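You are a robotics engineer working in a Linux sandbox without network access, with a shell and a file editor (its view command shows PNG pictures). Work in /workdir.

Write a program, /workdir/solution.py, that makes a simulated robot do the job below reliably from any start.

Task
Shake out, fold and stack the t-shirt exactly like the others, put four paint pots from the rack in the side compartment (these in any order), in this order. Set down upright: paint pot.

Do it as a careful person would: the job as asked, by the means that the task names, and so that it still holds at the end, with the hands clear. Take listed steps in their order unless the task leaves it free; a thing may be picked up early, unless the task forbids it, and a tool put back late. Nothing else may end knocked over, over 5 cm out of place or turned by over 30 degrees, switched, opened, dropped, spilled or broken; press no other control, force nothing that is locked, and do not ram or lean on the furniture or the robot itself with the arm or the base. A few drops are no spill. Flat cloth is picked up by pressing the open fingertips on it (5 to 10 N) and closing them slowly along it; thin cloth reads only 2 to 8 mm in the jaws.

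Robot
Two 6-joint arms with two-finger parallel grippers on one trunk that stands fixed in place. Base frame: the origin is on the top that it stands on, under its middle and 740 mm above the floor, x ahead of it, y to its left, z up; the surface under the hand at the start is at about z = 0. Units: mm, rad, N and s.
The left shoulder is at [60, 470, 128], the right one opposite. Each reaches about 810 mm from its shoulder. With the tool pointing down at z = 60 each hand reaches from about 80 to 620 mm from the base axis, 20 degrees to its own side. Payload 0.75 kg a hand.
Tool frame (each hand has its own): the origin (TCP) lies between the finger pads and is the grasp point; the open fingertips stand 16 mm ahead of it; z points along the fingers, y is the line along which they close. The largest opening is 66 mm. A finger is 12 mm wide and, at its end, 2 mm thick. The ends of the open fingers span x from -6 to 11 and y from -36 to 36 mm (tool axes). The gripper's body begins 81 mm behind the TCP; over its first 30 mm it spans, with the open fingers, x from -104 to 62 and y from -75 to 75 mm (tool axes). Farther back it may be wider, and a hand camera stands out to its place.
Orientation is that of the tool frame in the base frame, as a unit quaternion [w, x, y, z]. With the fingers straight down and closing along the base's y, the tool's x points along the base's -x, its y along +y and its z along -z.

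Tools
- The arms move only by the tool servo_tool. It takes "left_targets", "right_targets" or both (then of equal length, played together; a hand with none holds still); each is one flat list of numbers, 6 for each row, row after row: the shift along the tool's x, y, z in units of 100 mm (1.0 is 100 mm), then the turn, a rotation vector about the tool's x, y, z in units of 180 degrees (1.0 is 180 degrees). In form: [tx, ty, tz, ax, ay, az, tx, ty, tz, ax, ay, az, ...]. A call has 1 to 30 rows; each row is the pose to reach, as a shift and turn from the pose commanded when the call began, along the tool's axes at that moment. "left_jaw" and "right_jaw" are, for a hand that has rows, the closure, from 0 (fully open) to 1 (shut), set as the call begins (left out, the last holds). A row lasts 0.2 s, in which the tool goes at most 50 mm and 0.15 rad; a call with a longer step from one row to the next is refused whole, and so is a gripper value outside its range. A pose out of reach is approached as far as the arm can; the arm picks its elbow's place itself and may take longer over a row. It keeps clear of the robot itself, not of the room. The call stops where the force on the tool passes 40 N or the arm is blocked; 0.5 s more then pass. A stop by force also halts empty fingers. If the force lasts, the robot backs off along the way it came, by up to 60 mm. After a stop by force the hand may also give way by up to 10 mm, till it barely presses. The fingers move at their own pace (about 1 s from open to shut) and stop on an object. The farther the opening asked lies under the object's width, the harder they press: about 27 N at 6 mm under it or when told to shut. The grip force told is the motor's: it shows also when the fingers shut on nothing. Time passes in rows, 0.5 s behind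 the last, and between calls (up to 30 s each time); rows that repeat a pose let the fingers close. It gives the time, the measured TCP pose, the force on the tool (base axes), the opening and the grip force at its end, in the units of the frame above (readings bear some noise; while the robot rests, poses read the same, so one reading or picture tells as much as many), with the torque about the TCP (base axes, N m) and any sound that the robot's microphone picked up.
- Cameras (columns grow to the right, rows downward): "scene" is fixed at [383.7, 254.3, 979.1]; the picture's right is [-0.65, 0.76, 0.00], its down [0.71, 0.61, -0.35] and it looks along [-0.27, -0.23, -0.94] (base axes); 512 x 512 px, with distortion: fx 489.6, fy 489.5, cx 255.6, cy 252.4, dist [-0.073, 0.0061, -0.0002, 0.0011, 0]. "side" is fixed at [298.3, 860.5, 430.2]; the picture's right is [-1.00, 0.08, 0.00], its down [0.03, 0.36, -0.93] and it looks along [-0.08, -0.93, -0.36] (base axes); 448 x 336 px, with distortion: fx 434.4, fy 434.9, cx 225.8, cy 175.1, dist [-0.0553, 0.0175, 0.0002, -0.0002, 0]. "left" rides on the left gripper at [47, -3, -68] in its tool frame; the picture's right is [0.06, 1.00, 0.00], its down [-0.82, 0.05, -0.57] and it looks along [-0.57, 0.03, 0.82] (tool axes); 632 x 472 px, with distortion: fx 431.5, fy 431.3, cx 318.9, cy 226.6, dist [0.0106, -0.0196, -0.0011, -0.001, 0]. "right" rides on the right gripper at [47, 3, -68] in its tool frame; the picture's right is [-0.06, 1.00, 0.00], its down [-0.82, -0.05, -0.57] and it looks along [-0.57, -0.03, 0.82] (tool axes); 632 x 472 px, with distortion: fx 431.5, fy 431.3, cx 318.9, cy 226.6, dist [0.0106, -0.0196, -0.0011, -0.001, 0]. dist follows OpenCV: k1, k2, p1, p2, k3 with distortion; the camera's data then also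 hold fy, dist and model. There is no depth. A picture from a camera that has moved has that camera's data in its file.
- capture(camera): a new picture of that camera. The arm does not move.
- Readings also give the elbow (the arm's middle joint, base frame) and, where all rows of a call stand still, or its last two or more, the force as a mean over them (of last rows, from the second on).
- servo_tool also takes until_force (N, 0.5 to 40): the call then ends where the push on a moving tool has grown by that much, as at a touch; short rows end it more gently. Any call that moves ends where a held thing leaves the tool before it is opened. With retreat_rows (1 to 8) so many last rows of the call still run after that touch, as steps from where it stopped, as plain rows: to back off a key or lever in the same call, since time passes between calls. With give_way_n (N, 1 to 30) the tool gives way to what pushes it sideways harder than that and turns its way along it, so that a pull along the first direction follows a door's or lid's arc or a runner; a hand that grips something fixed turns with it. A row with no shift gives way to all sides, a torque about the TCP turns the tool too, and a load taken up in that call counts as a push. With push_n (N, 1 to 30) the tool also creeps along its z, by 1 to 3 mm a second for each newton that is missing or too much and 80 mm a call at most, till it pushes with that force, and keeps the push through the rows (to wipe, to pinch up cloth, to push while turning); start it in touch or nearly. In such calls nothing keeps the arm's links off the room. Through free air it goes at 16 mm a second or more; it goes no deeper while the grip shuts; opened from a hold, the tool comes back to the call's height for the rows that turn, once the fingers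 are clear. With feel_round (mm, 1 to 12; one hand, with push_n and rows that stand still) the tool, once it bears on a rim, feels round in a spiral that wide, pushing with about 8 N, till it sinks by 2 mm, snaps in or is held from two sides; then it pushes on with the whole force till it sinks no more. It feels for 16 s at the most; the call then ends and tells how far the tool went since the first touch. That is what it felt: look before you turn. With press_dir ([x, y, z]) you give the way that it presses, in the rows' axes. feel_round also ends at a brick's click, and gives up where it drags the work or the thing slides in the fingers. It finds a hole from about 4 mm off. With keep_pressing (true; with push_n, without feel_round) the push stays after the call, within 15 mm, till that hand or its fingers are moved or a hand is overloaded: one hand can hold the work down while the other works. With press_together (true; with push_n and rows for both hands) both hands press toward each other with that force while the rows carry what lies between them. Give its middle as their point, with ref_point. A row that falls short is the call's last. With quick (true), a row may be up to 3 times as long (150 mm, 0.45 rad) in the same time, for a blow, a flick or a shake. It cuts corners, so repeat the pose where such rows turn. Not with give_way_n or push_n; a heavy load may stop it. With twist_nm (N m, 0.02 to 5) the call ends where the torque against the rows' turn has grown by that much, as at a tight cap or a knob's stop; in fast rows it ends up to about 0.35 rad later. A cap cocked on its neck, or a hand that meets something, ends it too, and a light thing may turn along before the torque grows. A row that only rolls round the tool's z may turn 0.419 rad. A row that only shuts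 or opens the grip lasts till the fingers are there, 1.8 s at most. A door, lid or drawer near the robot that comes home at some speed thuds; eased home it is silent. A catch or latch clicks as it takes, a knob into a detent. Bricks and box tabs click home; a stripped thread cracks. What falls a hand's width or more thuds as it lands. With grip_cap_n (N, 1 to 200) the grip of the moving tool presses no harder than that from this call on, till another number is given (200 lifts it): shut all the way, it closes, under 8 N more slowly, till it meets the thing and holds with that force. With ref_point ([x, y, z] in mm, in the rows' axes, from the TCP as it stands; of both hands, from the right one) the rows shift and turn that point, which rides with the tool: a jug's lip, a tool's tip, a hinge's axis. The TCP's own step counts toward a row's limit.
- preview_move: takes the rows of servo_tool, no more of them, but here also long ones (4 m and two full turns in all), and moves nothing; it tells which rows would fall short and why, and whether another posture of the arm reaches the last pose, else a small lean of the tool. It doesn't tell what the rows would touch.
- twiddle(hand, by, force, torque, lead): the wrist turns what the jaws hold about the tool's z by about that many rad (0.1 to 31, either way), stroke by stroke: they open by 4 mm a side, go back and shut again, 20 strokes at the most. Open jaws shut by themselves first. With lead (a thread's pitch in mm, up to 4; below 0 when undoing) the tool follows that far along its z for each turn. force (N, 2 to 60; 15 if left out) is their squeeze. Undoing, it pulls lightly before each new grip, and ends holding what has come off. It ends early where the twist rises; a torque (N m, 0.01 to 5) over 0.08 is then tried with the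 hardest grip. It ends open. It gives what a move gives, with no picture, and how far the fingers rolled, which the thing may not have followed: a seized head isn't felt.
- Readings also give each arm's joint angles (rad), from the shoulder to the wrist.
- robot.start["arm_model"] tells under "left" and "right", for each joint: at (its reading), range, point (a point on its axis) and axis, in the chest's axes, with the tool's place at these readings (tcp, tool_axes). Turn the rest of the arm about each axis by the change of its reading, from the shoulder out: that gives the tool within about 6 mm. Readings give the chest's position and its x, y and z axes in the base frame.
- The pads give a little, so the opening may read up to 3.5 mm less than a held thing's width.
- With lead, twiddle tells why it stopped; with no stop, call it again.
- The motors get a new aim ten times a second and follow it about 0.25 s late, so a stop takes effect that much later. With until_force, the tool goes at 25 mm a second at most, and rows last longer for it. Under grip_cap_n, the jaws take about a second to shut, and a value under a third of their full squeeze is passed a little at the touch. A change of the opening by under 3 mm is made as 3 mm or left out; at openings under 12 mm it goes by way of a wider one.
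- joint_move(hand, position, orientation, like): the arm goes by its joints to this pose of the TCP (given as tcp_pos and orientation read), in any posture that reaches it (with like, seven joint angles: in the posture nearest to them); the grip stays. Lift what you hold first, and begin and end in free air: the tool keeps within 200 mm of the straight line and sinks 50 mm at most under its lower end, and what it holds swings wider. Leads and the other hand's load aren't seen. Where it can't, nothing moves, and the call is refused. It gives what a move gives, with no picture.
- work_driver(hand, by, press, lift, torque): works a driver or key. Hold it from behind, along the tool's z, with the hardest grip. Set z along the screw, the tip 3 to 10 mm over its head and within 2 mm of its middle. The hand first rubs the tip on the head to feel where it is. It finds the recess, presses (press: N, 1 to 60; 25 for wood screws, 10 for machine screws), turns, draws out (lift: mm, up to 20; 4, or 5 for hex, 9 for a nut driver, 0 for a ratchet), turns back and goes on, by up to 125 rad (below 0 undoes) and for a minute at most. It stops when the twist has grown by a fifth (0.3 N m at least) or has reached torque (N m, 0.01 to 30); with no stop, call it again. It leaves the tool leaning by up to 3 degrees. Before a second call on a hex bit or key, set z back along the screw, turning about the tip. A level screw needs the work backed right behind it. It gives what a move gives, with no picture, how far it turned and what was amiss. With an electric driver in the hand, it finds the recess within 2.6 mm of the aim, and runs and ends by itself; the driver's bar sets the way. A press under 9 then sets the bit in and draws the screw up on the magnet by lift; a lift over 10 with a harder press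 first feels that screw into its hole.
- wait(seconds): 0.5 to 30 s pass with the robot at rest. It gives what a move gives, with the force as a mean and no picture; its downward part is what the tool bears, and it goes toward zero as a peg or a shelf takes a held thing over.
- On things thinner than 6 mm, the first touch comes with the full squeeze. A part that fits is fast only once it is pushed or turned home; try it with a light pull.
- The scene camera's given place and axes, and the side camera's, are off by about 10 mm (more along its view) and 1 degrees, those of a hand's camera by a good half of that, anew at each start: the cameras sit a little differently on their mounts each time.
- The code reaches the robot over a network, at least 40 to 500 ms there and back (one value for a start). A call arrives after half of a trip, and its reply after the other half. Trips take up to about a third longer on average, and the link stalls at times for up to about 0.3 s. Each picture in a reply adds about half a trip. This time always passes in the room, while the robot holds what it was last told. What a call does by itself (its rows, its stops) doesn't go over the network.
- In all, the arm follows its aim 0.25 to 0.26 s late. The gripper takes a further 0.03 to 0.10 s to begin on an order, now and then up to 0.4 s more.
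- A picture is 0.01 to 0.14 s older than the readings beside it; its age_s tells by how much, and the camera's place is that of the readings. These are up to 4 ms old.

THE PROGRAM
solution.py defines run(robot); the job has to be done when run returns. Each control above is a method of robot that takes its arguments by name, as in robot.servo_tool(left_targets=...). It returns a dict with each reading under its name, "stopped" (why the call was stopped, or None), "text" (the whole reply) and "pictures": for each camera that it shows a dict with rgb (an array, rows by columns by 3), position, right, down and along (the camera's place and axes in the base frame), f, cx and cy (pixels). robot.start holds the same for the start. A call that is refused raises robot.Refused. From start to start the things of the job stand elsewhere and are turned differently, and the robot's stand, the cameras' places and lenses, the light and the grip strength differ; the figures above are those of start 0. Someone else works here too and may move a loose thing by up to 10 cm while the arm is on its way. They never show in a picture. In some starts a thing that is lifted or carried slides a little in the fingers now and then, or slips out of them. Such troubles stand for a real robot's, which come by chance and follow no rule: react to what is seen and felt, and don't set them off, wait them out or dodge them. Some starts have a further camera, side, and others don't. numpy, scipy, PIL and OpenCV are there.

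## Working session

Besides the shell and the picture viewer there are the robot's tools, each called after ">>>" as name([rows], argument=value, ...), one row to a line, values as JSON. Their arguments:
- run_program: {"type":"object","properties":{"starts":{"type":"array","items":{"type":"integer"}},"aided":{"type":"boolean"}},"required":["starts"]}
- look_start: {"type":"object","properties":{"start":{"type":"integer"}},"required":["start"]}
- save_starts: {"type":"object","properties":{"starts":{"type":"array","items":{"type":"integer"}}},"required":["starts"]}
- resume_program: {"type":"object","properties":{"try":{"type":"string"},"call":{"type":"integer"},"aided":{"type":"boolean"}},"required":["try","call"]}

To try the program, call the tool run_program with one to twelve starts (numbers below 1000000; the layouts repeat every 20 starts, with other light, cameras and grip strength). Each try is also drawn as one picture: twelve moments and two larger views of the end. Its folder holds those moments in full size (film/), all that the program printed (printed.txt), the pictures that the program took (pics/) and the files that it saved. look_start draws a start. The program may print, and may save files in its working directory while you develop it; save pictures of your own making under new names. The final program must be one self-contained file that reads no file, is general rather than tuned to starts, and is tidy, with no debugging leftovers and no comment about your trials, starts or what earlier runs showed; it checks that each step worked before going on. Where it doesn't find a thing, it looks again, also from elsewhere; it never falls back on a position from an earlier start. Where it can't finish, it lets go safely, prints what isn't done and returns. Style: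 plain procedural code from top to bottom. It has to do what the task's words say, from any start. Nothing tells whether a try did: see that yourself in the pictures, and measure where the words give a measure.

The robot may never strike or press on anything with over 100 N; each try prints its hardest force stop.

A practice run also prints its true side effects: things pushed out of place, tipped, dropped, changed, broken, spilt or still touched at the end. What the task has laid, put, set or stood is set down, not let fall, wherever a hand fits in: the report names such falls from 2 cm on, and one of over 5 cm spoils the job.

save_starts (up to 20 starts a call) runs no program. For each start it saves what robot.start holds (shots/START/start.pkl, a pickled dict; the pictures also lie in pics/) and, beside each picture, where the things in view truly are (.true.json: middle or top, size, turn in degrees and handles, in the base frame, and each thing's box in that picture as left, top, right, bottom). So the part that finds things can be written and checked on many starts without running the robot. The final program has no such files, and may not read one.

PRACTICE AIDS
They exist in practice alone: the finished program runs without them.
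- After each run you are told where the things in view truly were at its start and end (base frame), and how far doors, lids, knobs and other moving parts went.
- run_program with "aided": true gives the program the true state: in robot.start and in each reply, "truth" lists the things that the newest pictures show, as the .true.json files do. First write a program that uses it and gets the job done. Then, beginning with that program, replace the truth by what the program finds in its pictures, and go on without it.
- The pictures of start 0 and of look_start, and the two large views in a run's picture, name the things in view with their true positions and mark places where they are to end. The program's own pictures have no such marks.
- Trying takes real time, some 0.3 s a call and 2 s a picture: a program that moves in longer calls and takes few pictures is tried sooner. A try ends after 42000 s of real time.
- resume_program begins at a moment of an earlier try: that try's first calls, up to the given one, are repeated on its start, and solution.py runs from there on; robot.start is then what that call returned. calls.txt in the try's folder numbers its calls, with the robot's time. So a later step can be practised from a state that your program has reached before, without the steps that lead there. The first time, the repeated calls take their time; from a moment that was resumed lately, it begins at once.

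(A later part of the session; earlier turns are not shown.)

```bash
cd /workdir && sed -n 1,480p solution.py
```

```text
"""Shake out, fold and stack the t-shirt, then put the four paint pots in the side compartment.

Lengths are in mm in the base frame, headings in degrees from +x toward +y.
"""
import re
from itertools import product

import cv2
import numpy as np
from scipy import ndimage
from scipy.optimize import least_squares
from scipy.spatial.transform import Rotation

HANDS = ("left", "right")
SHOULDER = {"left": np.array([60.0, 470, 128]), "right": np.array([60.0, -470, 128])}
TABLE_EDGE = 560
TIME_ALLOWED, TIME_PER_FOLD = 1900, 600  # seconds: for the shirt, and for one attempt at it

state = {"reading": {}, "command": {}, "goal": {}, "fold_line": -1.0, "fold_inset": 16, "stack_shift": np.zeros(2)}


class Setback(Exception):
    """A step did not go as planned."""


# ---------------------------------------------------------------- plane geometry

def unit(vector):
    return vector / max(np.linalg.norm(vector), 1e-9)


def heading(vector):
    return np.degrees(np.arctan2(vector[1], vector[0]))


def toward(angle):
    return np.array([np.cos(np.radians(angle)), np.sin(np.radians(angle))])


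def wrap(angle, period=360):
    return (angle + period / 2) % period - period / 2


def azimuth(hand, point):
    return heading(np.asarray(point)[:2] - SHOULDER[hand][:2])


def radius(hand, point):
    return np.linalg.norm(np.asarray(point)[:2] - SHOULDER[hand][:2])


def axes(angle):
    """Rows: the direction across a heading (to its right) and the direction along it."""
    return np.array([toward(angle - 90), toward(angle)])


def placed(frame, points):
    """Base-frame places of (across, along) points of a frame (x, y, heading)."""
    return frame[:2] + np.asarray(points, float) @ axes(frame[2])


def local(frame, points):
    return (points - frame[:2]) @ axes(frame[2]).T


# ---------------------------------------------------------------- cameras

CELL = 2.0
GRID = np.stack(np.meshgrid(np.arange(-160, 660, CELL), np.arange(-440, 860, CELL), indexing="ij"), -1)
PLATE_RADIUS, PLATE_TOP = 102.3, 8.0


def at_height(points, z):
    return np.concatenate([points, np.full(np.shape(points)[:-1] + (1,), z)], -1)


def project(camera, points):
    offset = points - camera["position"]
    depth = np.maximum(offset @ camera["along"], 1.0)
    x, y = offset @ camera["right"] / depth, offset @ camera["down"] / depth
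    k1, k2, p1, p2, k3 = camera["dist"]
    r2 = np.minimum(x * x + y * y, 1.5)
    gain = 1 + k1 * r2 + k2 * r2 ** 2 + k3 * r2 ** 3
    u = x * gain + 2 * p1 * x * y + p2 * (r2 + 2 * x * x)
    v = y * gain + p1 * (r2 + 2 * y * y) + 2 * p2 * x * y
    return np.stack([camera["f"] * u + camera["cx"], camera["fy"] * v + camera["cy"]], -1)


def unproject(camera, pixels, z):
    matrix = np.array([[camera["f"], 0, camera["cx"]], [0, camera["fy"], camera["cy"]], [0, 0, 1]])
    pixels = np.asarray(pixels, float).reshape(-1, 1, 2)
    flat = cv2.undistortPoints(pixels, matrix, np.asarray(camera["dist"], float))[:, 0]
    rays = flat[:, :1] * camera["right"] + flat[:, 1:] * camera["down"] + camera["along"]
    return (camera["position"] + rays * (z - camera["position"][2]) / rays[:, 2:])[:, :2]


def corrected(camera, fix):
    """The camera shifted by fix[:3] and turned by the rotation vector fix[3:]."""
    turn = Rotation.from_rotvec(fix[3:]).as_matrix()
    turned = {name: turn @ camera[name] for name in ("right", "down", "along")}
    return {**camera, **turned, "position": camera["position"] + fix[:3]}


def sample(camera, image, points, outside=np.nan):
    pixels = project(camera, points)
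    return ndimage.map_coordinates(image, [pixels[..., 1], pixels[..., 0]], order=1, cval=outside)


def on_grid(image, points):
    index = (points - GRID[0, 0]) / CELL
    return ndimage.map_coordinates(image, np.moveaxis(index, -1, 0), order=1, mode="nearest")


def brightness(camera):
    return np.log(camera["rgb"].mean(2) + 10)


def softened(gap, scale):
    """Residuals whose squares make a loss that tolerates outliers."""
    return np.sign(gap) * np.sqrt(np.log1p((gap / scale) ** 2))


def signed_distance(mask):
    return ndimage.distance_transform_edt(~mask) - ndimage.distance_transform_edt(mask)


def calibrate_scene(camera):
    """The scene camera's mounting error, from the rims of the arms' octagonal base plates."""
    light = brightness(camera)
    angles = np.radians(np.repeat([-135, -90, -45, 0, 45, 90, 135], 9))
    normal = np.c_[np.cos(angles), np.sin(angles), 0 * angles]
    tangent = np.c_[-np.sin(angles), np.cos(angles), 0 * angles]
    octagon = PLATE_RADIUS * normal + np.tile(np.linspace(-32, 32, 9), 7)[:, None] * tangent
    rims = [octagon + [x, y, PLATE_TOP] for x, y, _ in SHOULDER.values()]
    shifts = np.array([[x, y, 0.0] for x in range(-70, 71, 2) for y in range(-70, 71, 2)])
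    scores = []
    for rim in rims:
        at = rim + shifts[:, None]
        step = np.nan_to_num(sample(camera, light, at + 3 * normal) - sample(camera, light, at - 3 * normal))
        scores.append(np.clip(step, -0.5, 0.5).sum(1).reshape(71, 71))
    support = [ndimage.maximum_filter(score, 25) for score in scores]
    guess = np.vstack([rims[k] + shifts[np.argmax(scores[k] + support[1 - k])] for k in (0, 1)])
    rim, normal = np.vstack(rims), np.vstack([normal, normal])
    reach = np.arange(-6, 6.01, 0.25)
    fix = np.zeros(6)
    for scale in (3.0, 1.0, 1.0):
        seen = corrected(camera, fix)
        level = sample(seen, light, guess[:, None] + reach[:, None] * normal[:, None])
        good = level[:, -1] - level[:, 0] > 0.4
        rise = np.clip(np.diff(np.exp(level[good]), axis=1), 0, None) ** 2
        offset = rise @ (reach[1:] - 0.125) / rise.sum(1)
        pixels = project(seen, guess[good] + offset[:, None] * normal[good])

        def misfit(trial):
            gap = (unproject(corrected(camera, trial), pixels, PLATE_TOP) - rim[good, :2]) * normal[good, :2]
            return np.r_[softened(gap.sum(1), scale), trial[:3] / [8, 8, 14], trial[3:] / np.radians(0.8)]

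        fix = least_squares(misfit, fix, x_scale=[10] * 3 + [0.01] * 3).x
        guess = rim
    return fix


# ---------------------------------------------------------------- seeing the shirt

# The flat shirt in its own frame: across, and along from the middle of the neck toward the hem.
HALF = np.array([[174, 455], [180, 175], [216, 175], [273, 83], [57, -13], [30, 0]], float)
OUTLINE = np.vstack([HALF, HALF[::-1] * [-1, 1]])
HEM, SLEEVE = HALF[0], HALF[3]
CLOTH_TOP, PRINT_TO_NECK, PRINT_WIDTH = 4.0, 117.0, 92.0
HUES = {"green": (128, 28), "blue": (228, 22), "yellow": (54, 12), "red": (0, 15)}


def is_cloth(rgb):
    red, green, blue = np.moveaxis(cv2.GaussianBlur(rgb, (3, 3), 0.6).astype(float), -1, 0)
    return (green - red > 0.25 * green + 4) & (blue - red > 0.2 * green) & (green > 0.85 * blue)


def colour_mask(camera, colour):
    """The pixels that have this colour, once the pale things in view are made grey."""
    rgb = camera["rgb"].astype(np.float32)
    pale = np.median(rgb[(rgb.min(2) > 0.7 * rgb.max(2)) & (rgb.max(2) > 80)], axis=0)
    hue, saturation, value = np.moveaxis(cv2.cvtColor(rgb / pale, cv2.COLOR_RGB2HSV), -1, 0)
    middle, spread = HUES[colour]
    return (np.abs(wrap(hue - middle)) < spread) & (saturation > 0.33) & (value > 0.25)


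def classify(camera):
    """Per pixel: 1 for cloth, 0 where the dark robot hides the table, -1 for the rest."""
    cloth = ndimage.binary_opening(is_cloth(camera["rgb"]))
    light = camera["rgb"].mean(2)
    dark = ndimage.binary_opening((light < 0.5 * np.percentile(light, 70)) & ~cloth, iterations=3)
    return np.where(ndimage.binary_dilation(dark, iterations=3), 0.0, np.where(cloth, 1.0, -1.0))


def from_above(camera, labels):
    return sample(camera, labels, at_height(GRID, CLOTH_TOP), outside=0.0)


def area(mask):
    return mask.sum() * CELL ** 2


def largest(mask):
    parts, count = ndimage.label(mask)
    return parts == 1 + np.argmax(np.bincount(parts.ravel(), minlength=count + 2)[1:])


def silhouette(view):
    """The loose shirt's cells in a view from above, with its print filled in."""
    cloth = (view > 0.02) & (GRID[..., 1] > -20)
    return largest(ndimage.binary_fill_holes(ndimage.binary_closing(cloth, iterations=3)))


def with_print(mask, yellow):
    """The silhouette without the notch that the print makes where it meets an edge."""
    if not mask.any():
        return mask
    hull = filled(cv2.convexHull(np.argwhere(mask).astype(np.int32))[:, 0], mask.shape)
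    middle = largest(ndimage.binary_opening(yellow & hull & (GRID[..., 1] > 70), iterations=3))
    return ndimage.binary_fill_holes(mask | (hull & (CELL * ndimage.distance_transform_edt(~middle) < 42) & middle.any()))


def rim_of(mask, known):
    """Points on the mask's edge, where that edge is really seen."""
    edge = mask & ~ndimage.binary_erosion(mask)
    return GRID[edge & ndimage.binary_erosion(known, iterations=4)]


def register(camera, labels, rim):
    """A hand camera corrected so that it sees the shirt's edge where the scene camera does."""
    if len(rim) < 60:
        return camera
    points = at_height(rim[::3], CLOTH_TOP)
    distance = signed_distance(ndimage.binary_fill_holes(labels > 0))
    hidden = ndimage.binary_dilation(labels == 0, iterations=3).astype(float)

    def gaps(fix):
        trial = corrected(camera, fix)
        unseen = sample(trial, hidden, points, outside=1.0) > 0.5
        return np.where(unseen, 8.0, sample(trial, distance, points, outside=0.0))

    def misfit(fix, scale):
        return np.r_[0.3 * softened(gaps(fix), scale), fix[:3] / 7, fix[3:] / np.radians(3)]

    turns = np.radians(np.arange(-6, 6.1, 1.5))
    fix = min((np.r_[0, 0, 0, a, b, c] for a in turns for b in turns for c in turns),
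              key=lambda trial: np.sum(misfit(trial, 10) ** 2))
    for scale in (6, 2):
        fix = least_squares(misfit, fix, x_scale=[10] * 3 + [0.01] * 3, args=(scale,)).x
    return corrected(camera, fix)


def combine(scene, hand):
    """From two cameras: the shirt's cells, the cells seen at all, and the cells of the print."""
    view = from_above(scene, classify(scene))
    known = ndimage.binary_erosion(ndimage.binary_closing(view != 0), iterations=2)
    labels = classify(hand)
    other = from_above(register(hand, labels, rim_of(silhouette(view), known)), labels)
    both = np.where(known, view, other)
    mask = with_print(silhouette(both), from_above(scene, colour_mask(scene, "yellow") * 1.0) > 0.5)
    printed = largest(ndimage.binary_closing(ndimage.binary_opening(mask & (both < -0.5)), iterations=4))
    return mask, known | ndimage.binary_closing(other != 0), printed


def cut(polygon, normal, limit):
    """The polygon without what lies farther than limit along normal."""
    kept = []
    for a, b in zip(polygon, np.roll(polygon, -1, axis=0)):
        over_a, over_b = a @ normal - limit, b @ normal - limit
        if over_a <= 0:
            kept.append(a)
        if over_a * over_b < 0:
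            kept.append(a + (b - a) * over_a / (over_a - over_b))
    return np.array(kept)


def filled(polygon, shape):
    """A mask of a polygon given in cell units."""
    corners = np.round(16 * polygon[:, ::-1]).astype(np.int32)
    return cv2.fillPoly(np.zeros(shape, np.uint8), [corners], 1, shift=4) > 0


def traced(polygon):
    """Evenly spaced points round a polygon."""
    closed = np.vstack([polygon, polygon[0]])
    length = np.r_[0, np.cumsum(np.linalg.norm(np.diff(closed, axis=0), axis=1))]
    steps = np.arange(0, length[-1], 8)
    return np.c_[np.interp(steps, length, closed[:, 0]), np.interp(steps, length, closed[:, 1])]


def refine(mask, known, points, frame):
    """The frame near the given one that lays the points best on the silhouette's edge."""
    distance = CELL * signed_distance(mask)
    points = points[on_grid(known.astype(float), placed(frame, points)) > 0.5]
    for scale in (12, 4):
        frame = least_squares(lambda trial: softened(on_grid(distance, placed(trial, points)), scale),
                              frame, x_scale=[4, 4, 1]).x
    return frame


def match(mask, known, polygon, angles):
    """How well a polygon can cover the silhouette (overlap over union), and its frame."""
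    size, half = 4 * CELL, 48
    coarse = np.pad(np.where(mask, 1.0, -1.0 * known)[::4, ::4], half, constant_values=-1).astype(np.float32)
    middle = (polygon.min(0) + polygon.max(0)) / 2
    best = (-np.inf, None)
    for angle in angles:
        kernel = filled((polygon - middle) @ axes(angle) / size + half, (2 * half + 1,) * 2)
        _, score, _, (column, row) = cv2.minMaxLoc(cv2.matchTemplate(coarse, kernel.astype(np.float32), cv2.TM_CCORR))
        if score > best[0]:
            best = (score, np.r_[GRID[4 * row, 4 * column] - middle @ axes(angle), angle])
    frame = refine(mask, known, traced(polygon), best[1])
    model = filled((placed(frame, polygon) - GRID[0, 0]) / CELL, mask.shape)
    return (model & mask).sum() / max((mask | (model & known)).sum(), 1), frame


DIAGONAL = np.array([0.640, 0.769])
# The shapes that the shirt takes when it is laid down by two of its corners, with the least fit that counts.
SHAPES = {
    "open": (cut(OUTLINE, np.array([0.0, -1.0]), -55), 0.74),
    "by sleeve +1": (cut(OUTLINE, DIAGONAL, 225), 0.83),
    "by sleeve -1": (cut(OUTLINE, DIAGONAL * [-1, 1], 225), 0.83),
}


def recognise(mask, known, expected):
    """The name and frame of the shape that the silhouette has, among expected names and headings; else None twice."""
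    if area(mask) < 85000:
        return None, None
    fits = {name: match(mask, known, SHAPES[name][0], range(angle - 25, angle + 26, 5)) for name, angle in expected.items()}
    name = max(fits, key=lambda name: fits[name][0] - SHAPES[name][1])
    fit, frame = fits[name]
    return (name, frame) if fit > SHAPES[name][1] and abs(frame[2] - expected[name]) < 35 else (None, None)


def extent(mask, frame, axis, places):
    """The silhouette's two edges along one axis of a frame, near these places on the other axis."""
    points = local(frame, GRID[mask])
    bands = [points[np.abs(points[:, 1 - axis] - place) < 5, axis] for place in places]
    return np.array([[band.min(), band.max()] if len(band) else [0, 0] for band in bands])


def squared(mask, frame):
    """The frame at the middle of the shirt's straight lower edge, square to it, near a frame that is roughly so."""
    places = np.array([-130, -110, -90, -70, 70, 90, 110, 130])
    slope, offset = np.polyfit(places, extent(mask, frame, 1, places)[:, 1], 1)
    frame = np.r_[placed(frame, [0, offset]), frame[2] + np.degrees(np.arctan(slope))]
    frame[:2] = placed(frame, [extent(mask, frame, 0, [-15, -25, -35]).mean(), 0])
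    return frame


def waist_frame(mask, printed):
    """The frame at the print's lower edge if the shirt lies open and face up, hem toward the robot; else None."""
    if area(printed) < 4000:
        return None
    frame, places = np.r_[GRID[printed].mean(0), 175], np.arange(20, 150, 15)
    for _ in range(3):
        frame[:2] = placed(frame, [0, np.percentile(local(frame, GRID[printed])[:, 1], 99)])
        sides = extent(mask, frame, 0, places)
        slope, offset = np.polyfit(places, sides.mean(1), 1)
        frame = np.r_[placed(frame, [offset, 0]), frame[2] - np.degrees(np.arctan(slope))]
    aside = local(frame, GRID[printed])[:, 0].mean()
    square = abs(wrap(frame[2] - 175)) < 22 and abs(aside) < 20 and np.abs(np.diff(sides) - 345).max() < 24
    return frame if square else None


# ---------------------------------------------------------------- seeing the pile, the box and the pots

PILE_HALF, PILE_IN_BOX, PILE_TOP = np.array([107.5, 122.0]), np.array([47.0, 4.0]), 45.0
BOX_HALF, BOX_RIM, DIVIDER = np.array([171.0, 146.0]), 30.0, -79.5
COMPARTMENT, COMPARTMENT_HALF = np.array([-125.25, 0]), np.array([45.75, 146.0])
POT_RADIUS, POT_HEIGHT = 16.5, 48.0
CORNERS = np.array([[1, 1], [1, -1], [-1, -1], [-1, 1]])


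def find_pile(scene):
    """The pile's frame: its middle, heading from the collar toward the fold. None if it is hidden."""
    cloth = sample(scene, is_cloth(scene["rgb"]) * 1.0, at_height(GRID, 30.0), outside=0.0) > 0.5
    cloth &= GRID[..., 1] < 30
    cloth = largest(ndimage.binary_opening(ndimage.binary_closing(cloth, iterations=2), iterations=2))
    if area(cloth) < 25000:
        return None
    middle, size, angle = cv2.minAreaRect(GRID[cloth].astype(np.float32))
    if not all(195 < side < 290 for side in size):
        return None
    sides = traced(PILE_HALF * CORNERS)
    sides = sides[np.min(np.abs(sides) - PILE_HALF, axis=1) < -25]
    return refine(cloth, np.ones_like(cloth), sides, np.r_[middle, wrap(angle, 90)])


def rim_lines():
    """Points along the box's rim and divider in its own frame, and the direction toward the pile at each."""
    steps = np.linspace(-0.9, 0.9, 25)
    lines = [np.c_[across + 0 * steps, BOX_HALF[1] * steps] for across in (-BOX_HALF[0], DIVIDER, BOX_HALF[0])]
    lines += [np.c_[BOX_HALF[0] * steps, along + 0 * steps] for along in (-BOX_HALF[1], BOX_HALF[1])]
    return np.vstack(lines), np.repeat([[1, 0], [1, 0], [-1, 0], [0, 1], [0, -1]], len(steps), axis=0)


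RIM_LINES = rim_lines()


def rim_steps(camera, light, frame, lines=RIM_LINES):
    """By how much the box's rim in this frame is brighter than what lies inside it and outside it."""
    points, inward = lines
    points = at_height(placed(frame, [points + k * inward for k in (4, 0, -4)]), BOX_RIM)
    inner, on, outer = sample(camera, light, points)
    return on - inner, on - outer


def bare_light(camera):
    """A picture's brightness, left out where cloth or the robot is seen."""
    return np.where(ndimage.binary_dilation(classify(camera) >= 0), np.nan, brightness(camera))


def rim_score(camera):
    """A function that tells how well a frame of the box lies on its bright rim and divider."""
    light = brightness(camera)
    return lambda frame: np.nan_to_num(np.clip(np.minimum(*rim_steps(camera, light, frame)), -0.05, 0.15)).mean()


def find_box(scene, pile):
    """The frame of the box round the pile; its side compartment lies at negative across."""
    def near_pile(x, y, angle):
        return np.r_[placed(np.r_[pile[:2] + [x, y], angle], -PILE_IN_BOX), angle]

    score, shifts = rim_score(scene), np.arange(-10, 11, 2)
    return max((near_pile(x, y, pile[2] + turn) for x in shifts for y in shifts for turn in np.arange(-8, 8.1, 0.75)),
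               key=score)


def pile_frame():
    return np.r_[placed(state["box"], PILE_IN_BOX), state["box"][2]]


def track_box(scene):
    """Updates the box's frame and the y of its wall beside the free table, if this picture shows them."""
    pile = find_pile(scene)
    frames = [] if pile is None else [find_box(scene, pile)]
    if "box" in state:
        frames.append(find_box(scene, pile_frame()))
    if frames:
        state["box"] = max(frames, key=rim_score(scene))
        state["wall"] = max(placed(state["box"], [-BOX_HALF[0], 100])[1], 20)


def register_on_box(camera):
    """A hand camera above the box, corrected so that it sees the rim where the scene camera does."""
    light = bare_light(camera)
    turns = np.radians(np.arange(-6, 6.1, 0.15))
    steps = [np.outer(turns, np.r_[0, 0, 0, axis, 0]) for axis in axes(state["box"][2])]
    steps += [np.outer(np.arange(-9, 10, 3), [0, 0, 1, 0, 0, 0]), np.outer(turns[::4] / 4, [0, 0, 0, 0, 0, 1])]

    def quality(fix):
        inner, outer = rim_steps(corrected(camera, fix), light, state["box"])
        score = np.nan_to_num(np.clip(inner, -0.1, 0.15)) + np.nan_to_num(np.clip(outer, -0.15, 0.1))
        return score.mean() - 0.5 * np.sum(fix[3:] ** 2)

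    def improved(fix):
        for step in 2 * steps:
            fix = max(fix + step, key=quality)
        return fix

    fix = max((improved(np.r_[0, 0, rise, 0, 0, turn]) for rise in range(-30, 31, 6) for turn in turns[1::13]), key=quality)
    return corrected(camera, fix)


def crease_depth(camera, labels, pile):
    """How much darker than the cloth round it the worst crease across the top shirt's far lower quarter is."""
    points = np.stack(np.meshgrid(np.arange(0, 160, CELL), np.arange(-20, 160, CELL), indexing="ij"), -1)
    points = at_height(placed(pile, points), PILE_TOP + 23)
    light = sample(camera, np.log(camera["rgb"][..., 1] + 10.0), points, outside=0.0)
    cloth = ndimage.binary_erosion(sample(camera, labels, points, outside=0.0) > 0.5, iterations=3)
    shade = np.where(cloth, ndimage.grey_closing(light, size=(1, 7)) - light, 0)
    return ndimage.uniform_filter(ndimage.maximum_filter(shade, (1, 3)), (13, 1), mode="constant").max()


def inspect_top(camera, pile):
    """From a picture taken above the pile: the top shirt's faults, as shares of what is allowed, and its offset."""
    points, labels = local(pile, GRID), classify(camera)
    edge, top = (sample(camera, labels, at_height(GRID, PILE_TOP + rise), outside=0.0) for rise in (10, 28))
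```

```bash
cd /workdir && sed -n 480,940p solution.py
```

```text
    edge, top = (sample(camera, labels, at_height(GRID, PILE_TOP + rise), outside=0.0) for rise in (10, 28))
    outline = points[largest(ndimage.binary_opening(edge > 0.5, iterations=2))]
    inside = np.all(np.abs(points) < PILE_HALF - [20, 22], axis=-1)
    printed = points[largest(ndimage.binary_closing(ndimage.binary_opening((top < -0.5) & inside), iterations=4))]
    if min(len(outline), len(printed)) < 500:
        return {"print hidden": np.inf}, np.zeros(2)
    tips = np.percentile(printed[:, 1], 0.5)
    pencils = printed[(printed[:, 1] > tips + 30) & (printed[:, 1] < tips + 85)]
    middle, slant = pencils[:, 0].mean(), np.polyfit(pencils[:, 1], pencils[:, 0], 1)[0]
    faults = {"sticks out": (np.abs(outline).max(0) - PILE_HALF).max() / 18,
              "length": abs(tips - PRINT_TO_NECK + PILE_HALF[1]) / 22,
              "off the middle": max(abs(middle), abs(middle - slant * PRINT_TO_NECK)) / 26,
              "askew": abs(slant) / 0.2,
              "bunched": abs(len(pencils) * CELL ** 2 / 55 - PRINT_WIDTH) / 12,
              "creased": crease_depth(camera, labels, pile) / 0.15}
    return faults, np.percentile(outline, [3, 97], axis=0).mean(0)


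def compartment_offset(camera, box, slot):
    """How far across from its expected place a hand camera above a slot sees the side compartment; None if not at all."""
    light = bare_light(camera)
    walls = np.array([[side * COMPARTMENT_HALF[0], along] for side in (-1, 1) for along in range(-60, 11, 5)])

    def quality(trial):
        shift, turn, rise = trial
        frame = np.r_[placed(box, COMPARTMENT + [shift, slot]), box[2] + turn]
        steps = rim_steps(corrected(camera, np.r_[0, 0, rise, 0, 0, 0]), light, frame, (walls, np.array([1, 0])))
        return np.nan_to_num(np.clip(steps, -0.1, 0.12)).mean()

    best = max(product(range(-20, 21), np.arange(-9, 10, 1.5), range(-12, 13, 3)), key=quality)
    return best[0] if quality(best) > 0.035 else None


def find_pot(camera, colour, pile):
    """Where the pot with this lid stands, or None."""
    lid = sample(camera, colour_mask(camera, colour) * 1.0, at_height(GRID, POT_HEIGHT + 2), outside=0.0)
    distance = CELL * np.linalg.norm(np.indices((31, 31)) - 15, axis=0)
    disc, ring = distance < 14, (distance > 24) & (distance < 30)
    score = cv2.filter2D(lid, -1, disc / disc.sum() - 2 * ring / ring.sum())
    score[np.all(np.abs(local(pile, GRID)) < PILE_HALF, axis=-1) | (GRID[..., 0] > TABLE_EDGE)] = 0
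    if score.max() < 0.85:
        return None
    best = GRID[np.unravel_index(np.argmax(score), score.shape)]
    return GRID[(lid > 0.5) & (np.linalg.norm(GRID - best, axis=-1) < 24)].mean(0)


def calibrate_hand(camera, tcp, turn):
    """A hand camera shifted so that it sees the ends of its wide open fingers where they are."""
    light = camera["rgb"].max(2)
    dark = ndimage.binary_opening(light < 0.33 * np.percentile(light, 80), iterations=2)
    ends, pixels = [], []
    for side in (-1, 1):
        corners = tcp + np.array([[5, 34 * side, 16], [-4.5, 33 * side, 16]]) @ turn.T
        window = np.linalg.norm(np.indices(dark.shape)[::-1].T - project(camera, corners).mean(0), axis=-1).T < 110
        finger = np.argwhere(largest(dark & window))[:, ::-1]
        if len(finger) < 500:
            return None
        for corner, outward in zip(corners, ([-0.7 * side, -0.7], [-side, 0.05])):
            extent = finger @ outward
            ends.append(corner)
            pixels.append(finger[extent > extent.max() - 0.8].mean(0))

    def misfit(shift):
        return (project(corrected(camera, np.r_[shift, 0, 0, 0]), np.array(ends)) - pixels).ravel()

    shift = least_squares(misfit, np.zeros(3)).x
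    return turn.T @ shift if np.abs(misfit(shift)).max() < 12 and np.linalg.norm(shift) < 25 else None


def measure_lid(camera, colour, expected):
    """The middle of a lid's top, from its outline in a close picture. None if it is not near the expected place."""
    parts, _ = ndimage.label(ndimage.binary_opening(colour_mask(camera, colour), iterations=3))
    blobs = [np.argwhere(parts == k)[:, ::-1] for k in 1 + np.flatnonzero(np.bincount(parts.ravel())[1:] > 2500)]
    if not blobs:
        return None
    blob = min(blobs, key=lambda blob: np.linalg.norm(blob.mean(0) - project(camera, expected)))
    outward = np.array([toward(angle) for angle in range(0, 181, 15)])
    circle = at_height(POT_RADIUS * np.array([toward(angle) for angle in range(0, 360, 5)]), 0.0)

    def misfit(middle):
        return (project(camera, middle + circle) @ outward.T).max(0) - (blob @ outward.T).max(0) - 0.5

    middle = least_squares(misfit, expected).x
    return middle if np.abs(misfit(middle)).max() < 6 and np.linalg.norm(middle - expected) < 35 else None


# ---------------------------------------------------------------- moving the arms
# A hand's goal is (x, y, z, yaw, lean). It points down, tipped by lean toward its yaw, and further outward
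# if it has to be to reach.

PARK = {"left": (400, 660, 340, -106, 0), "right": (280, -430, 280, 20, 0)}
BOX_OUTLOOKS = ((370, -185, 415, -90, -33), (330, -120, 400, -90, -33), (370, -250, 415, -90, -33))
TILTS = np.arange(0, 130, 0.5)


def call(name, **arguments):
    robot = state["robot"]
    try:
        reply = getattr(robot, name)(**arguments)
    except robot.Refused as refusal:
        for hand in HANDS:
            adopt_reading(hand)
        raise Setback(f"{name} was refused: {refusal}")
    state["reading"].update(reply)
    return reply


def look(camera):
    picture = call("capture", camera=camera)["pictures"][camera]
    return corrected(picture, state["scene_fix"]) if camera == "scene" else picture


def tcp(hand):
    return np.array(state["reading"][hand + "_tcp_pos"], float)


def tool_axes(hand):
    return Rotation.from_quat(np.roll(state["reading"][hand + "_orientation"], -1)).as_matrix()


def force(hand):
    return np.array(state["reading"][hand + "_contact_force"], float)


def opening(hand):
    return state["reading"][hand + "_gripper_width"]


def holds_cloth(hand):
    return 0.8 < opening(hand) < 22


def adopt_reading(hand):
    """Makes the measured pose the commanded one, as the robot itself does after a stop."""
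    turn = tool_axes(hand)
    axis = np.cross(turn[:, 2], [0, 0, -1.0])
    upright = Rotation.from_rotvec(unit(axis) * np.arctan2(np.linalg.norm(axis), -turn[2, 2])).as_matrix() @ turn
    outward = azimuth(hand, tcp(hand))
    state["command"][hand] = (tcp(hand), turn)
    state["goal"][hand] = np.r_[tcp(hand), outward + wrap(heading(-upright[:, 0]) - outward), 0]


def tipped(tilts, angle):
    return Rotation.from_rotvec(np.radians(np.reshape(tilts, (-1, 1))) * np.r_[toward(angle - 90), 0]).as_matrix()


def pose(hand, goal):
    """The pose to command for a goal: raised by the arm's sag, with the least tilt that the arm needs."""
    place = goal[:3] + [0, 0, 21 * min(1, (radius(hand, goal) / 620) ** 2)]
    down = Rotation.from_euler("z", goal[3], degrees=True).as_matrix() @ np.diag([-1.0, 1, -1])
    inward = np.interp(radius(hand, goal), [150, 215], [17, 0])
    down = tipped(goal[4], goal[3])[0] @ down
    turns = tipped(TILTS - inward, azimuth(hand, goal)) @ down
    wrist = place - 200 * turns[:, :, 2] - SHOULDER[hand]
    stretch, level = np.linalg.norm(wrist, axis=1), np.linalg.norm(wrist[:, :2], axis=1) + 1e-6
    rise = np.arctan2(wrist[:, 2], level) - np.arccos(np.clip(stretch / 606, 0, 1))
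    forearm = np.c_[wrist[:, :2] * (np.cos(rise) / level)[:, None], np.sin(rise)]
    bend = np.degrees(np.arccos(np.clip((forearm * turns[:, :, 2]).sum(1), -1, 1)))
    excess = np.maximum(stretch - 590, bend - 118)
    return place, turns[np.argmax(excess <= max(0, excess.min() + 1))]


def play(paths, jaws=None, **options):
    """Sends lists of poses as rows; jaws are openings in mm."""
    for first in range(0, len(next(iter(paths.values()))), 30):
        arguments = dict(options)
        for hand, path in paths.items():
            origin, basis = state["command"][hand]
            rows = [np.r_[basis.T @ (place - origin) / 100, Rotation.from_matrix(basis.T @ turn).as_rotvec() / np.pi]
                    for place, turn in path[first:first + 30]]
            arguments[hand + "_targets"] = np.ravel(rows).tolist()
            state["command"][hand] = path[first:first + 30][-1]
            if jaws and hand in jaws:
                arguments[hand + "_jaw"] = max(0.0, 1 - jaws[hand] / 66)
        reply = call("servo_tool", **arguments)
        shortfalls = [float(gap) for gap in re.findall(r"short by ([\d.]+) mm", reply["text"])]
        if reply["stopped"] or max(shortfalls, default=0) > 20:
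            for hand in paths:
                adopt_reading(hand)
            raise Setback(reply["stopped"] or "a pose was out of reach")


def between(first, second, share):
    swing = Rotation.from_matrix(first[1].T @ second[1]).as_rotvec()
    return first[0] + (second[0] - first[0]) * share, first[1] @ Rotation.from_rotvec(swing * share).as_matrix()


def paced(paths, step):
    """The paths resampled together, so that no row shifts by more than step or turns too far."""
    cost = 1e-9
    for path in paths.values():
        places, turns = np.array([p for p, _ in path]), Rotation.from_matrix([t for _, t in path])
        cost = np.maximum(cost, np.linalg.norm(np.diff(places, axis=0), axis=1) / step)
        cost = np.maximum(cost, (turns[:-1].inv() * turns[1:]).magnitude() / 0.14)
    total = np.r_[0, np.cumsum(cost)]
    marks = np.interp(np.linspace(0, total[-1], int(np.ceil(total[-1])) + 1)[1:], total, np.arange(len(total)))
    indices = np.minimum(marks.astype(int), len(total) - 2)
    return {hand: [between(path[i], path[i + 1], mark - i) for mark, i in zip(marks, indices)]
            for hand, path in paths.items()}


def go(ways, jaws=None, step=48):
    """Moves the hands through equally many goals each; angles that are left out stay."""
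    paths = {}
    for hand, way in ways.items():
        paths[hand] = [state["command"][hand]]
        for point in way:
            start = state["goal"][hand]
            end = np.r_[point, start[len(point):]]
            place, turn = pose(hand, start)
            shift = paths[hand][-1][0] - place
            swing = Rotation.from_matrix(turn.T @ paths[hand][-1][1]).as_rotvec()
            for share in np.linspace(0, 1, 13)[1:]:
                place, turn = pose(hand, start + (end - start) * share)
                paths[hand].append((place + shift * (1 - share), turn @ Rotation.from_rotvec(swing * (1 - share)).as_matrix()))
            state["goal"][hand] = end
    play(paced(paths, step), jaws)


def grip(jaws, **options):
    play({hand: [state["command"][hand]] for hand in jaws}, jaws, **options)


def jump(hand, goal):
    """Goes by the joints, which also clears any offset that a stop has left in the command."""
    goal = state["goal"][hand] = np.array(goal, float)
    place, turn = state["command"][hand] = pose(hand, goal)
    like = list(state["reading"][hand + "_joint angles"])
    like[4], like[6] = 0.0, float(np.radians(goal[3] - azimuth(hand, goal)))
    orientation = np.roll(Rotation.from_matrix(turn).as_quat(), 1)
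    if call("joint_move", hand=hand, position=place.tolist(), orientation=orientation.tolist(), like=like)["stopped"]:
        adopt_reading(hand)
        raise Setback(f"the {hand} arm was stopped")


def park():
    if any(np.abs(state["goal"][hand] - PARK[hand]).max() > 1 or opening(hand) < 60 for hand in HANDS):
        go({hand: [PARK[hand]] for hand in HANDS}, jaws=dict.fromkeys(HANDS, 66))
        for hand in HANDS:
            jump(hand, PARK[hand])


def press(places, least=5.5):
    """From just above these TCP places, lowers each hand till it bears on what is below with the least force."""
    rest = {hand: np.clip(force(hand)[2], 0, 4) for hand in places}
    give = {hand: 0.15 + 3 * (radius(hand, place) / 1000) ** 2 for hand, place in places.items()}
    ways = {hand: [place - (tcp(hand) - state["goal"][hand][:3]) - [0, 0, 4 * give[hand] - 1]]
            for hand, place in places.items()}
    for _ in range(7):
        go(ways, step=20)
        push = {hand: force(hand)[2] - rest[hand] for hand in places}
        ways = {hand: [state["goal"][hand][:3] - [0, 0, np.clip((least + 2.5 - push[hand]) * give[hand], 2, 10)]]
                for hand in places if push[hand] < least}
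        if not ways:
            break


# ---------------------------------------------------------------- handling cloth

def survey():
    """Parks the hands and looks at the shirt on the table."""
    park()
    scene = look("scene")
    mask, known, printed = combine(scene, look("left"))
    track_box(scene)
    state["bare"] = known & ~mask
    return mask, known, printed


def cloth_on_table():
    """The cells where the scene camera sees cloth beside the box just now."""
    scene = look("scene")
    return ndimage.binary_opening((from_above(scene, classify(scene)) > 0.5) & (GRID[..., 1] > 0), iterations=2)


def check_unmoved():
    """Makes sure that no cloth lies where the last survey saw none."""
    if "bare" in state:
        new = area(ndimage.binary_opening(state.pop("bare") & cloth_on_table(), iterations=4))
        if new > 3000:
            raise Setback("the shirt has been moved")


def can_pinch(hand, points):
    """Whether the hand reaches these places on the table without touching the box, the rack or the mast."""
    x, y = np.moveaxis(points, -1, 0)
    distance = np.linalg.norm(points - SHOULDER[hand][:2], axis=-1)
    from_box = np.linalg.norm(np.maximum(np.abs(local(state["box"], points)) - BOX_HALF, 0), axis=-1)
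    least_x, least_gap = (52, 40) if hand == "right" else (-40, 30)
    free = (from_box > least_gap) & ((x > 215) | (y > 105)) & (x > least_x) & (x < TABLE_EDGE - 22)
    return free & (distance > 150) & (distance < 745)


def reachable_spot(hand, mask, spot, tolerance=35):
    """The spot, or a place on the cloth near it if the hand cannot pinch there; None if there is none."""
    if can_pinch(hand, spot):
        return spot
    distance = np.linalg.norm(GRID - spot, axis=-1)
    good = (CELL * ndimage.distance_transform_edt(mask) >= 10) & can_pinch(hand, GRID) & (distance < tolerance)
    return GRID[good][np.argmin(distance[good])] if good.any() else None


def inside_tip(mask, tip, inset=17):
    cells = GRID[mask]
    return tip + inset * unit(cells[np.linalg.norm(cells - tip, axis=1) < 45].mean(0) - tip)


def corner_spot(mask, frame, point, outward):
    """A place to pinch just inside the silhouette's corner, near a point of the shirt's frame."""
    cells = GRID[mask]
    distance = np.linalg.norm(cells - placed(frame, point), axis=1)
    cells = cells[distance < max(55, distance.min() + 25)]
    return inside_tip(mask, cells[np.argmax(local(frame, cells) @ outward)], 19)


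def aimed(hand, spot, yaw=None):
    """A pinch at a spot; a hand that has to tilt far keeps its yaw outward, so that both fingers touch."""
    outward = azimuth(hand, spot)
    if yaw is None:
        return (*spot, outward)
    freedom = np.interp(radius(hand, spot), [180, 220, 570, 650], [10, 90, 90, 0])
    return (*spot, outward + np.clip(wrap(yaw - outward, 180), -freedom, freedom))


def level_lean(hand, goal):
    """The lean that takes the place of a far hand's outward tilt, so that both its fingertips stay level."""
    outward = azimuth(hand, goal)
    tilt = np.degrees(np.arcsin(pose(hand, np.r_[goal, 0])[1][:2, 2] @ toward(outward)))
    share = toward(goal[3] - outward)[0]
    return tilt / share if tilt > 1 and abs(share) > 0.7 else 0.0


def pinch(spots, height=0.0, sweep=None):
    """Presses the open fingertips on the cloth at each (x, y, yaw) and closes them; tries again on a thin catch.

    With a sweep, (opening, shift), the left hand moves as it closes, to gather the edges of two layers."""
    places, angles, widths, wads = {}, {}, dict.fromkeys(spots, 38), dict.fromkeys(spots, 2.0)
    if sweep:
        widths["left"], wads["left"] = sweep[0], 4.3
    for hand, (x, y, yaw) in spots.items():
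        angles[hand] = yaw, level_lean(hand, (x, y, height + 18, yaw))
        turn = pose(hand, np.r_[x, y, height + 18, angles[hand]])[1]
        places[hand] = np.array([x, y, height + 3 + 8 * abs(turn[2, 0])]) - turn @ [2.5, 0, 16]
    go({hand: [(*place[:2], max(state["goal"][hand][2], place[2] + 70), angles[hand][0], 0),
               (*place[:2], place[2] + 70, *angles[hand]), place + [0, 0, 22]] for hand, place in places.items()}, widths)
    check_unmoved()
    for last_try in (False, False, True):
        press(places)
        if sweep and "left" in places:
            go({"left": [state["goal"]["left"][:3] + np.r_[sweep[1], 0]]}, {"left": 0}, step=7)
        grip(dict.fromkeys(places, 0))
        places = {hand: place for hand, place in places.items()
                  if not (holds_cloth(hand) and (last_try or opening(hand) > wads[hand]))}
        if not places:
            return
        grip({hand: widths[hand] for hand in places})
        go({hand: [place + [0, 0, 80]] for hand, place in places.items()},
           {hand: min(66, widths[hand] + 6) for hand in places})
        go({hand: [place + [0, 0, 22]] for hand, place in places.items()})
    raise Setback("the fingers did not catch the cloth")


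def check_held(*hands):
    if not all(holds_cloth(hand) for hand in hands):
        raise Setback("the shirt slipped from the fingers")


def shake(*hands, depth=80):
    strokes = [depth, 0, depth, 0, 0]
    play({hand: [(state["command"][hand][0] - [0, 0, stroke], state["command"][hand][1]) for stroke in strokes]
          for hand in hands}, quick=True)
    check_held(*hands)


def let_go(*hands, width=42):
    """Opens the hands and draws them back along their fingers, then up."""
    grip(dict.fromkeys(hands, width))
    backs = {hand: state["goal"][hand][:3] - 35 * state["command"][hand][1][:, 2] for hand in hands}
    go({hand: [back + [0, 0, 15], back + [0, 0, 110]] for hand, back in backs.items()})


def hold_line():
    """The heading, the distance and the downward slope from the right hand to the left one."""
    line = state["goal"]["left"][:3] - state["goal"]["right"][:3]
    span = np.linalg.norm(line)
    return 90 + wrap(heading(line) - 90), span, -np.degrees(np.arcsin(line[2] / span))


def carry(*stations, step=48):
    """Moves both hands as one. A station is the right hand's x, y, z and the hold line; its slope may be left out."""
    now = np.r_[state["goal"]["right"][:3], hold_line()]
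    spin = {hand: state["goal"][hand][3] - now[3] for hand in HANDS}
    ways = {hand: [] for hand in HANDS}
    for station in stations:
        station = np.r_[station, 0.0][:6]
        turning = np.abs(station - now)[[3, 5]].max()
        for x, y, z, angle, span, slope in np.linspace(now, station, 2 + int(turning / 15))[1:]:
            level, drop = span * toward(slope)
            for hand, place in (("right", (x, y, z)), ("left", (*([x, y] + level * toward(angle)), z - drop))):
                outward = azimuth(hand, place)
                ways[hand].append((*place, np.clip(spin[hand] + angle, outward - 166, outward + 166), 0))
        now = station
    go(ways, step=step)
    check_held(*HANDS)


HANG = {"left": (215, 130, 640, -20, 0), "right": (260, 130, 590, 60, 0)}
TRAIL = {"left": [(215, 90, 565), (330, 625, 45)], "right": [(270, 165, 480), (290, 215, 50)]}


def withdraw(hand):
    """Opens a hand, lifts it and parks it."""
    x, y, z = state["goal"][hand][:3]
    grip({hand: 50})
    if z < 170:
        back = np.array([x, y]) - 40 * toward(azimuth(hand, (x, y))) * (radius(hand, (x, y)) > 600)
        go({hand: [(*back, z + 110)]})
    go({hand: [PARK[hand]]})
    jump(hand, PARK[hand])


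def recover():
    """After a setback: lays down on the free table whatever cloth is still held, and parks both hands."""
    for _ in range(4):
        try:
            holders = [hand for hand in HANDS if holds_cloth(hand)]
            aloft = [hand for hand in holders if tcp(hand)[2] > 75 or tcp(hand)[1] < 50]
            keeper = aloft[0] if aloft else None
            for hand in HANDS:
                if hand != keeper:
                    withdraw(hand)
            if keeper:
                x, y, z = state["goal"][keeper][:3]
                inward = SHOULDER[keeper][:2] + toward(azimuth(keeper, (x, y))) * np.clip(radius(keeper, (x, y)), 300, 600)
                go({keeper: [(*inward, max(z, 600)), HANG[keeper], *TRAIL[keeper]]})
                withdraw(keeper)
            return
        except Setback as setback:
            continue


# ---------------------------------------------------------------- shaking out

WHOLE_SIDES = {"open": (-1, 1), "by sleeve +1": (-1,), "by sleeve -1": (1,)}
BEYOND_EDGE = np.array([3000.0, 300])
# The right hand's x, y, z, with the hold line's heading and slope, while the shirt is laid by one side.
SIDE_LAY = [(505, 0, 515, 60, 0), (418, 125, 410, 58, 10), (237, 190, 265, 66, 12), (75, 245, 36, 62, 0)]


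def by_side(mask, frame, side):
    """Pinches for this side's sleeve in the right hand and its hem in the left; None if they cannot reach."""
    sleeve = reachable_spot("right", mask, corner_spot(mask, frame, SLEEVE * [side, 1], [side, -0.3]), 60)
    hem = reachable_spot("left", mask, corner_spot(mask, frame, HEM * [side, 1], [side, 1]))
    if sleeve is None or hem is None:
        return None
    return {"right": aimed("right", sleeve), "left": aimed("left", hem, heading(hem - sleeve))}


def shoulder_spot(hand, mask, frame, side):
    """A place just inside a sleeve's upper edge, near the shoulder, where the hand can pinch; None if there is none."""
    for inset in (15, 30):
```

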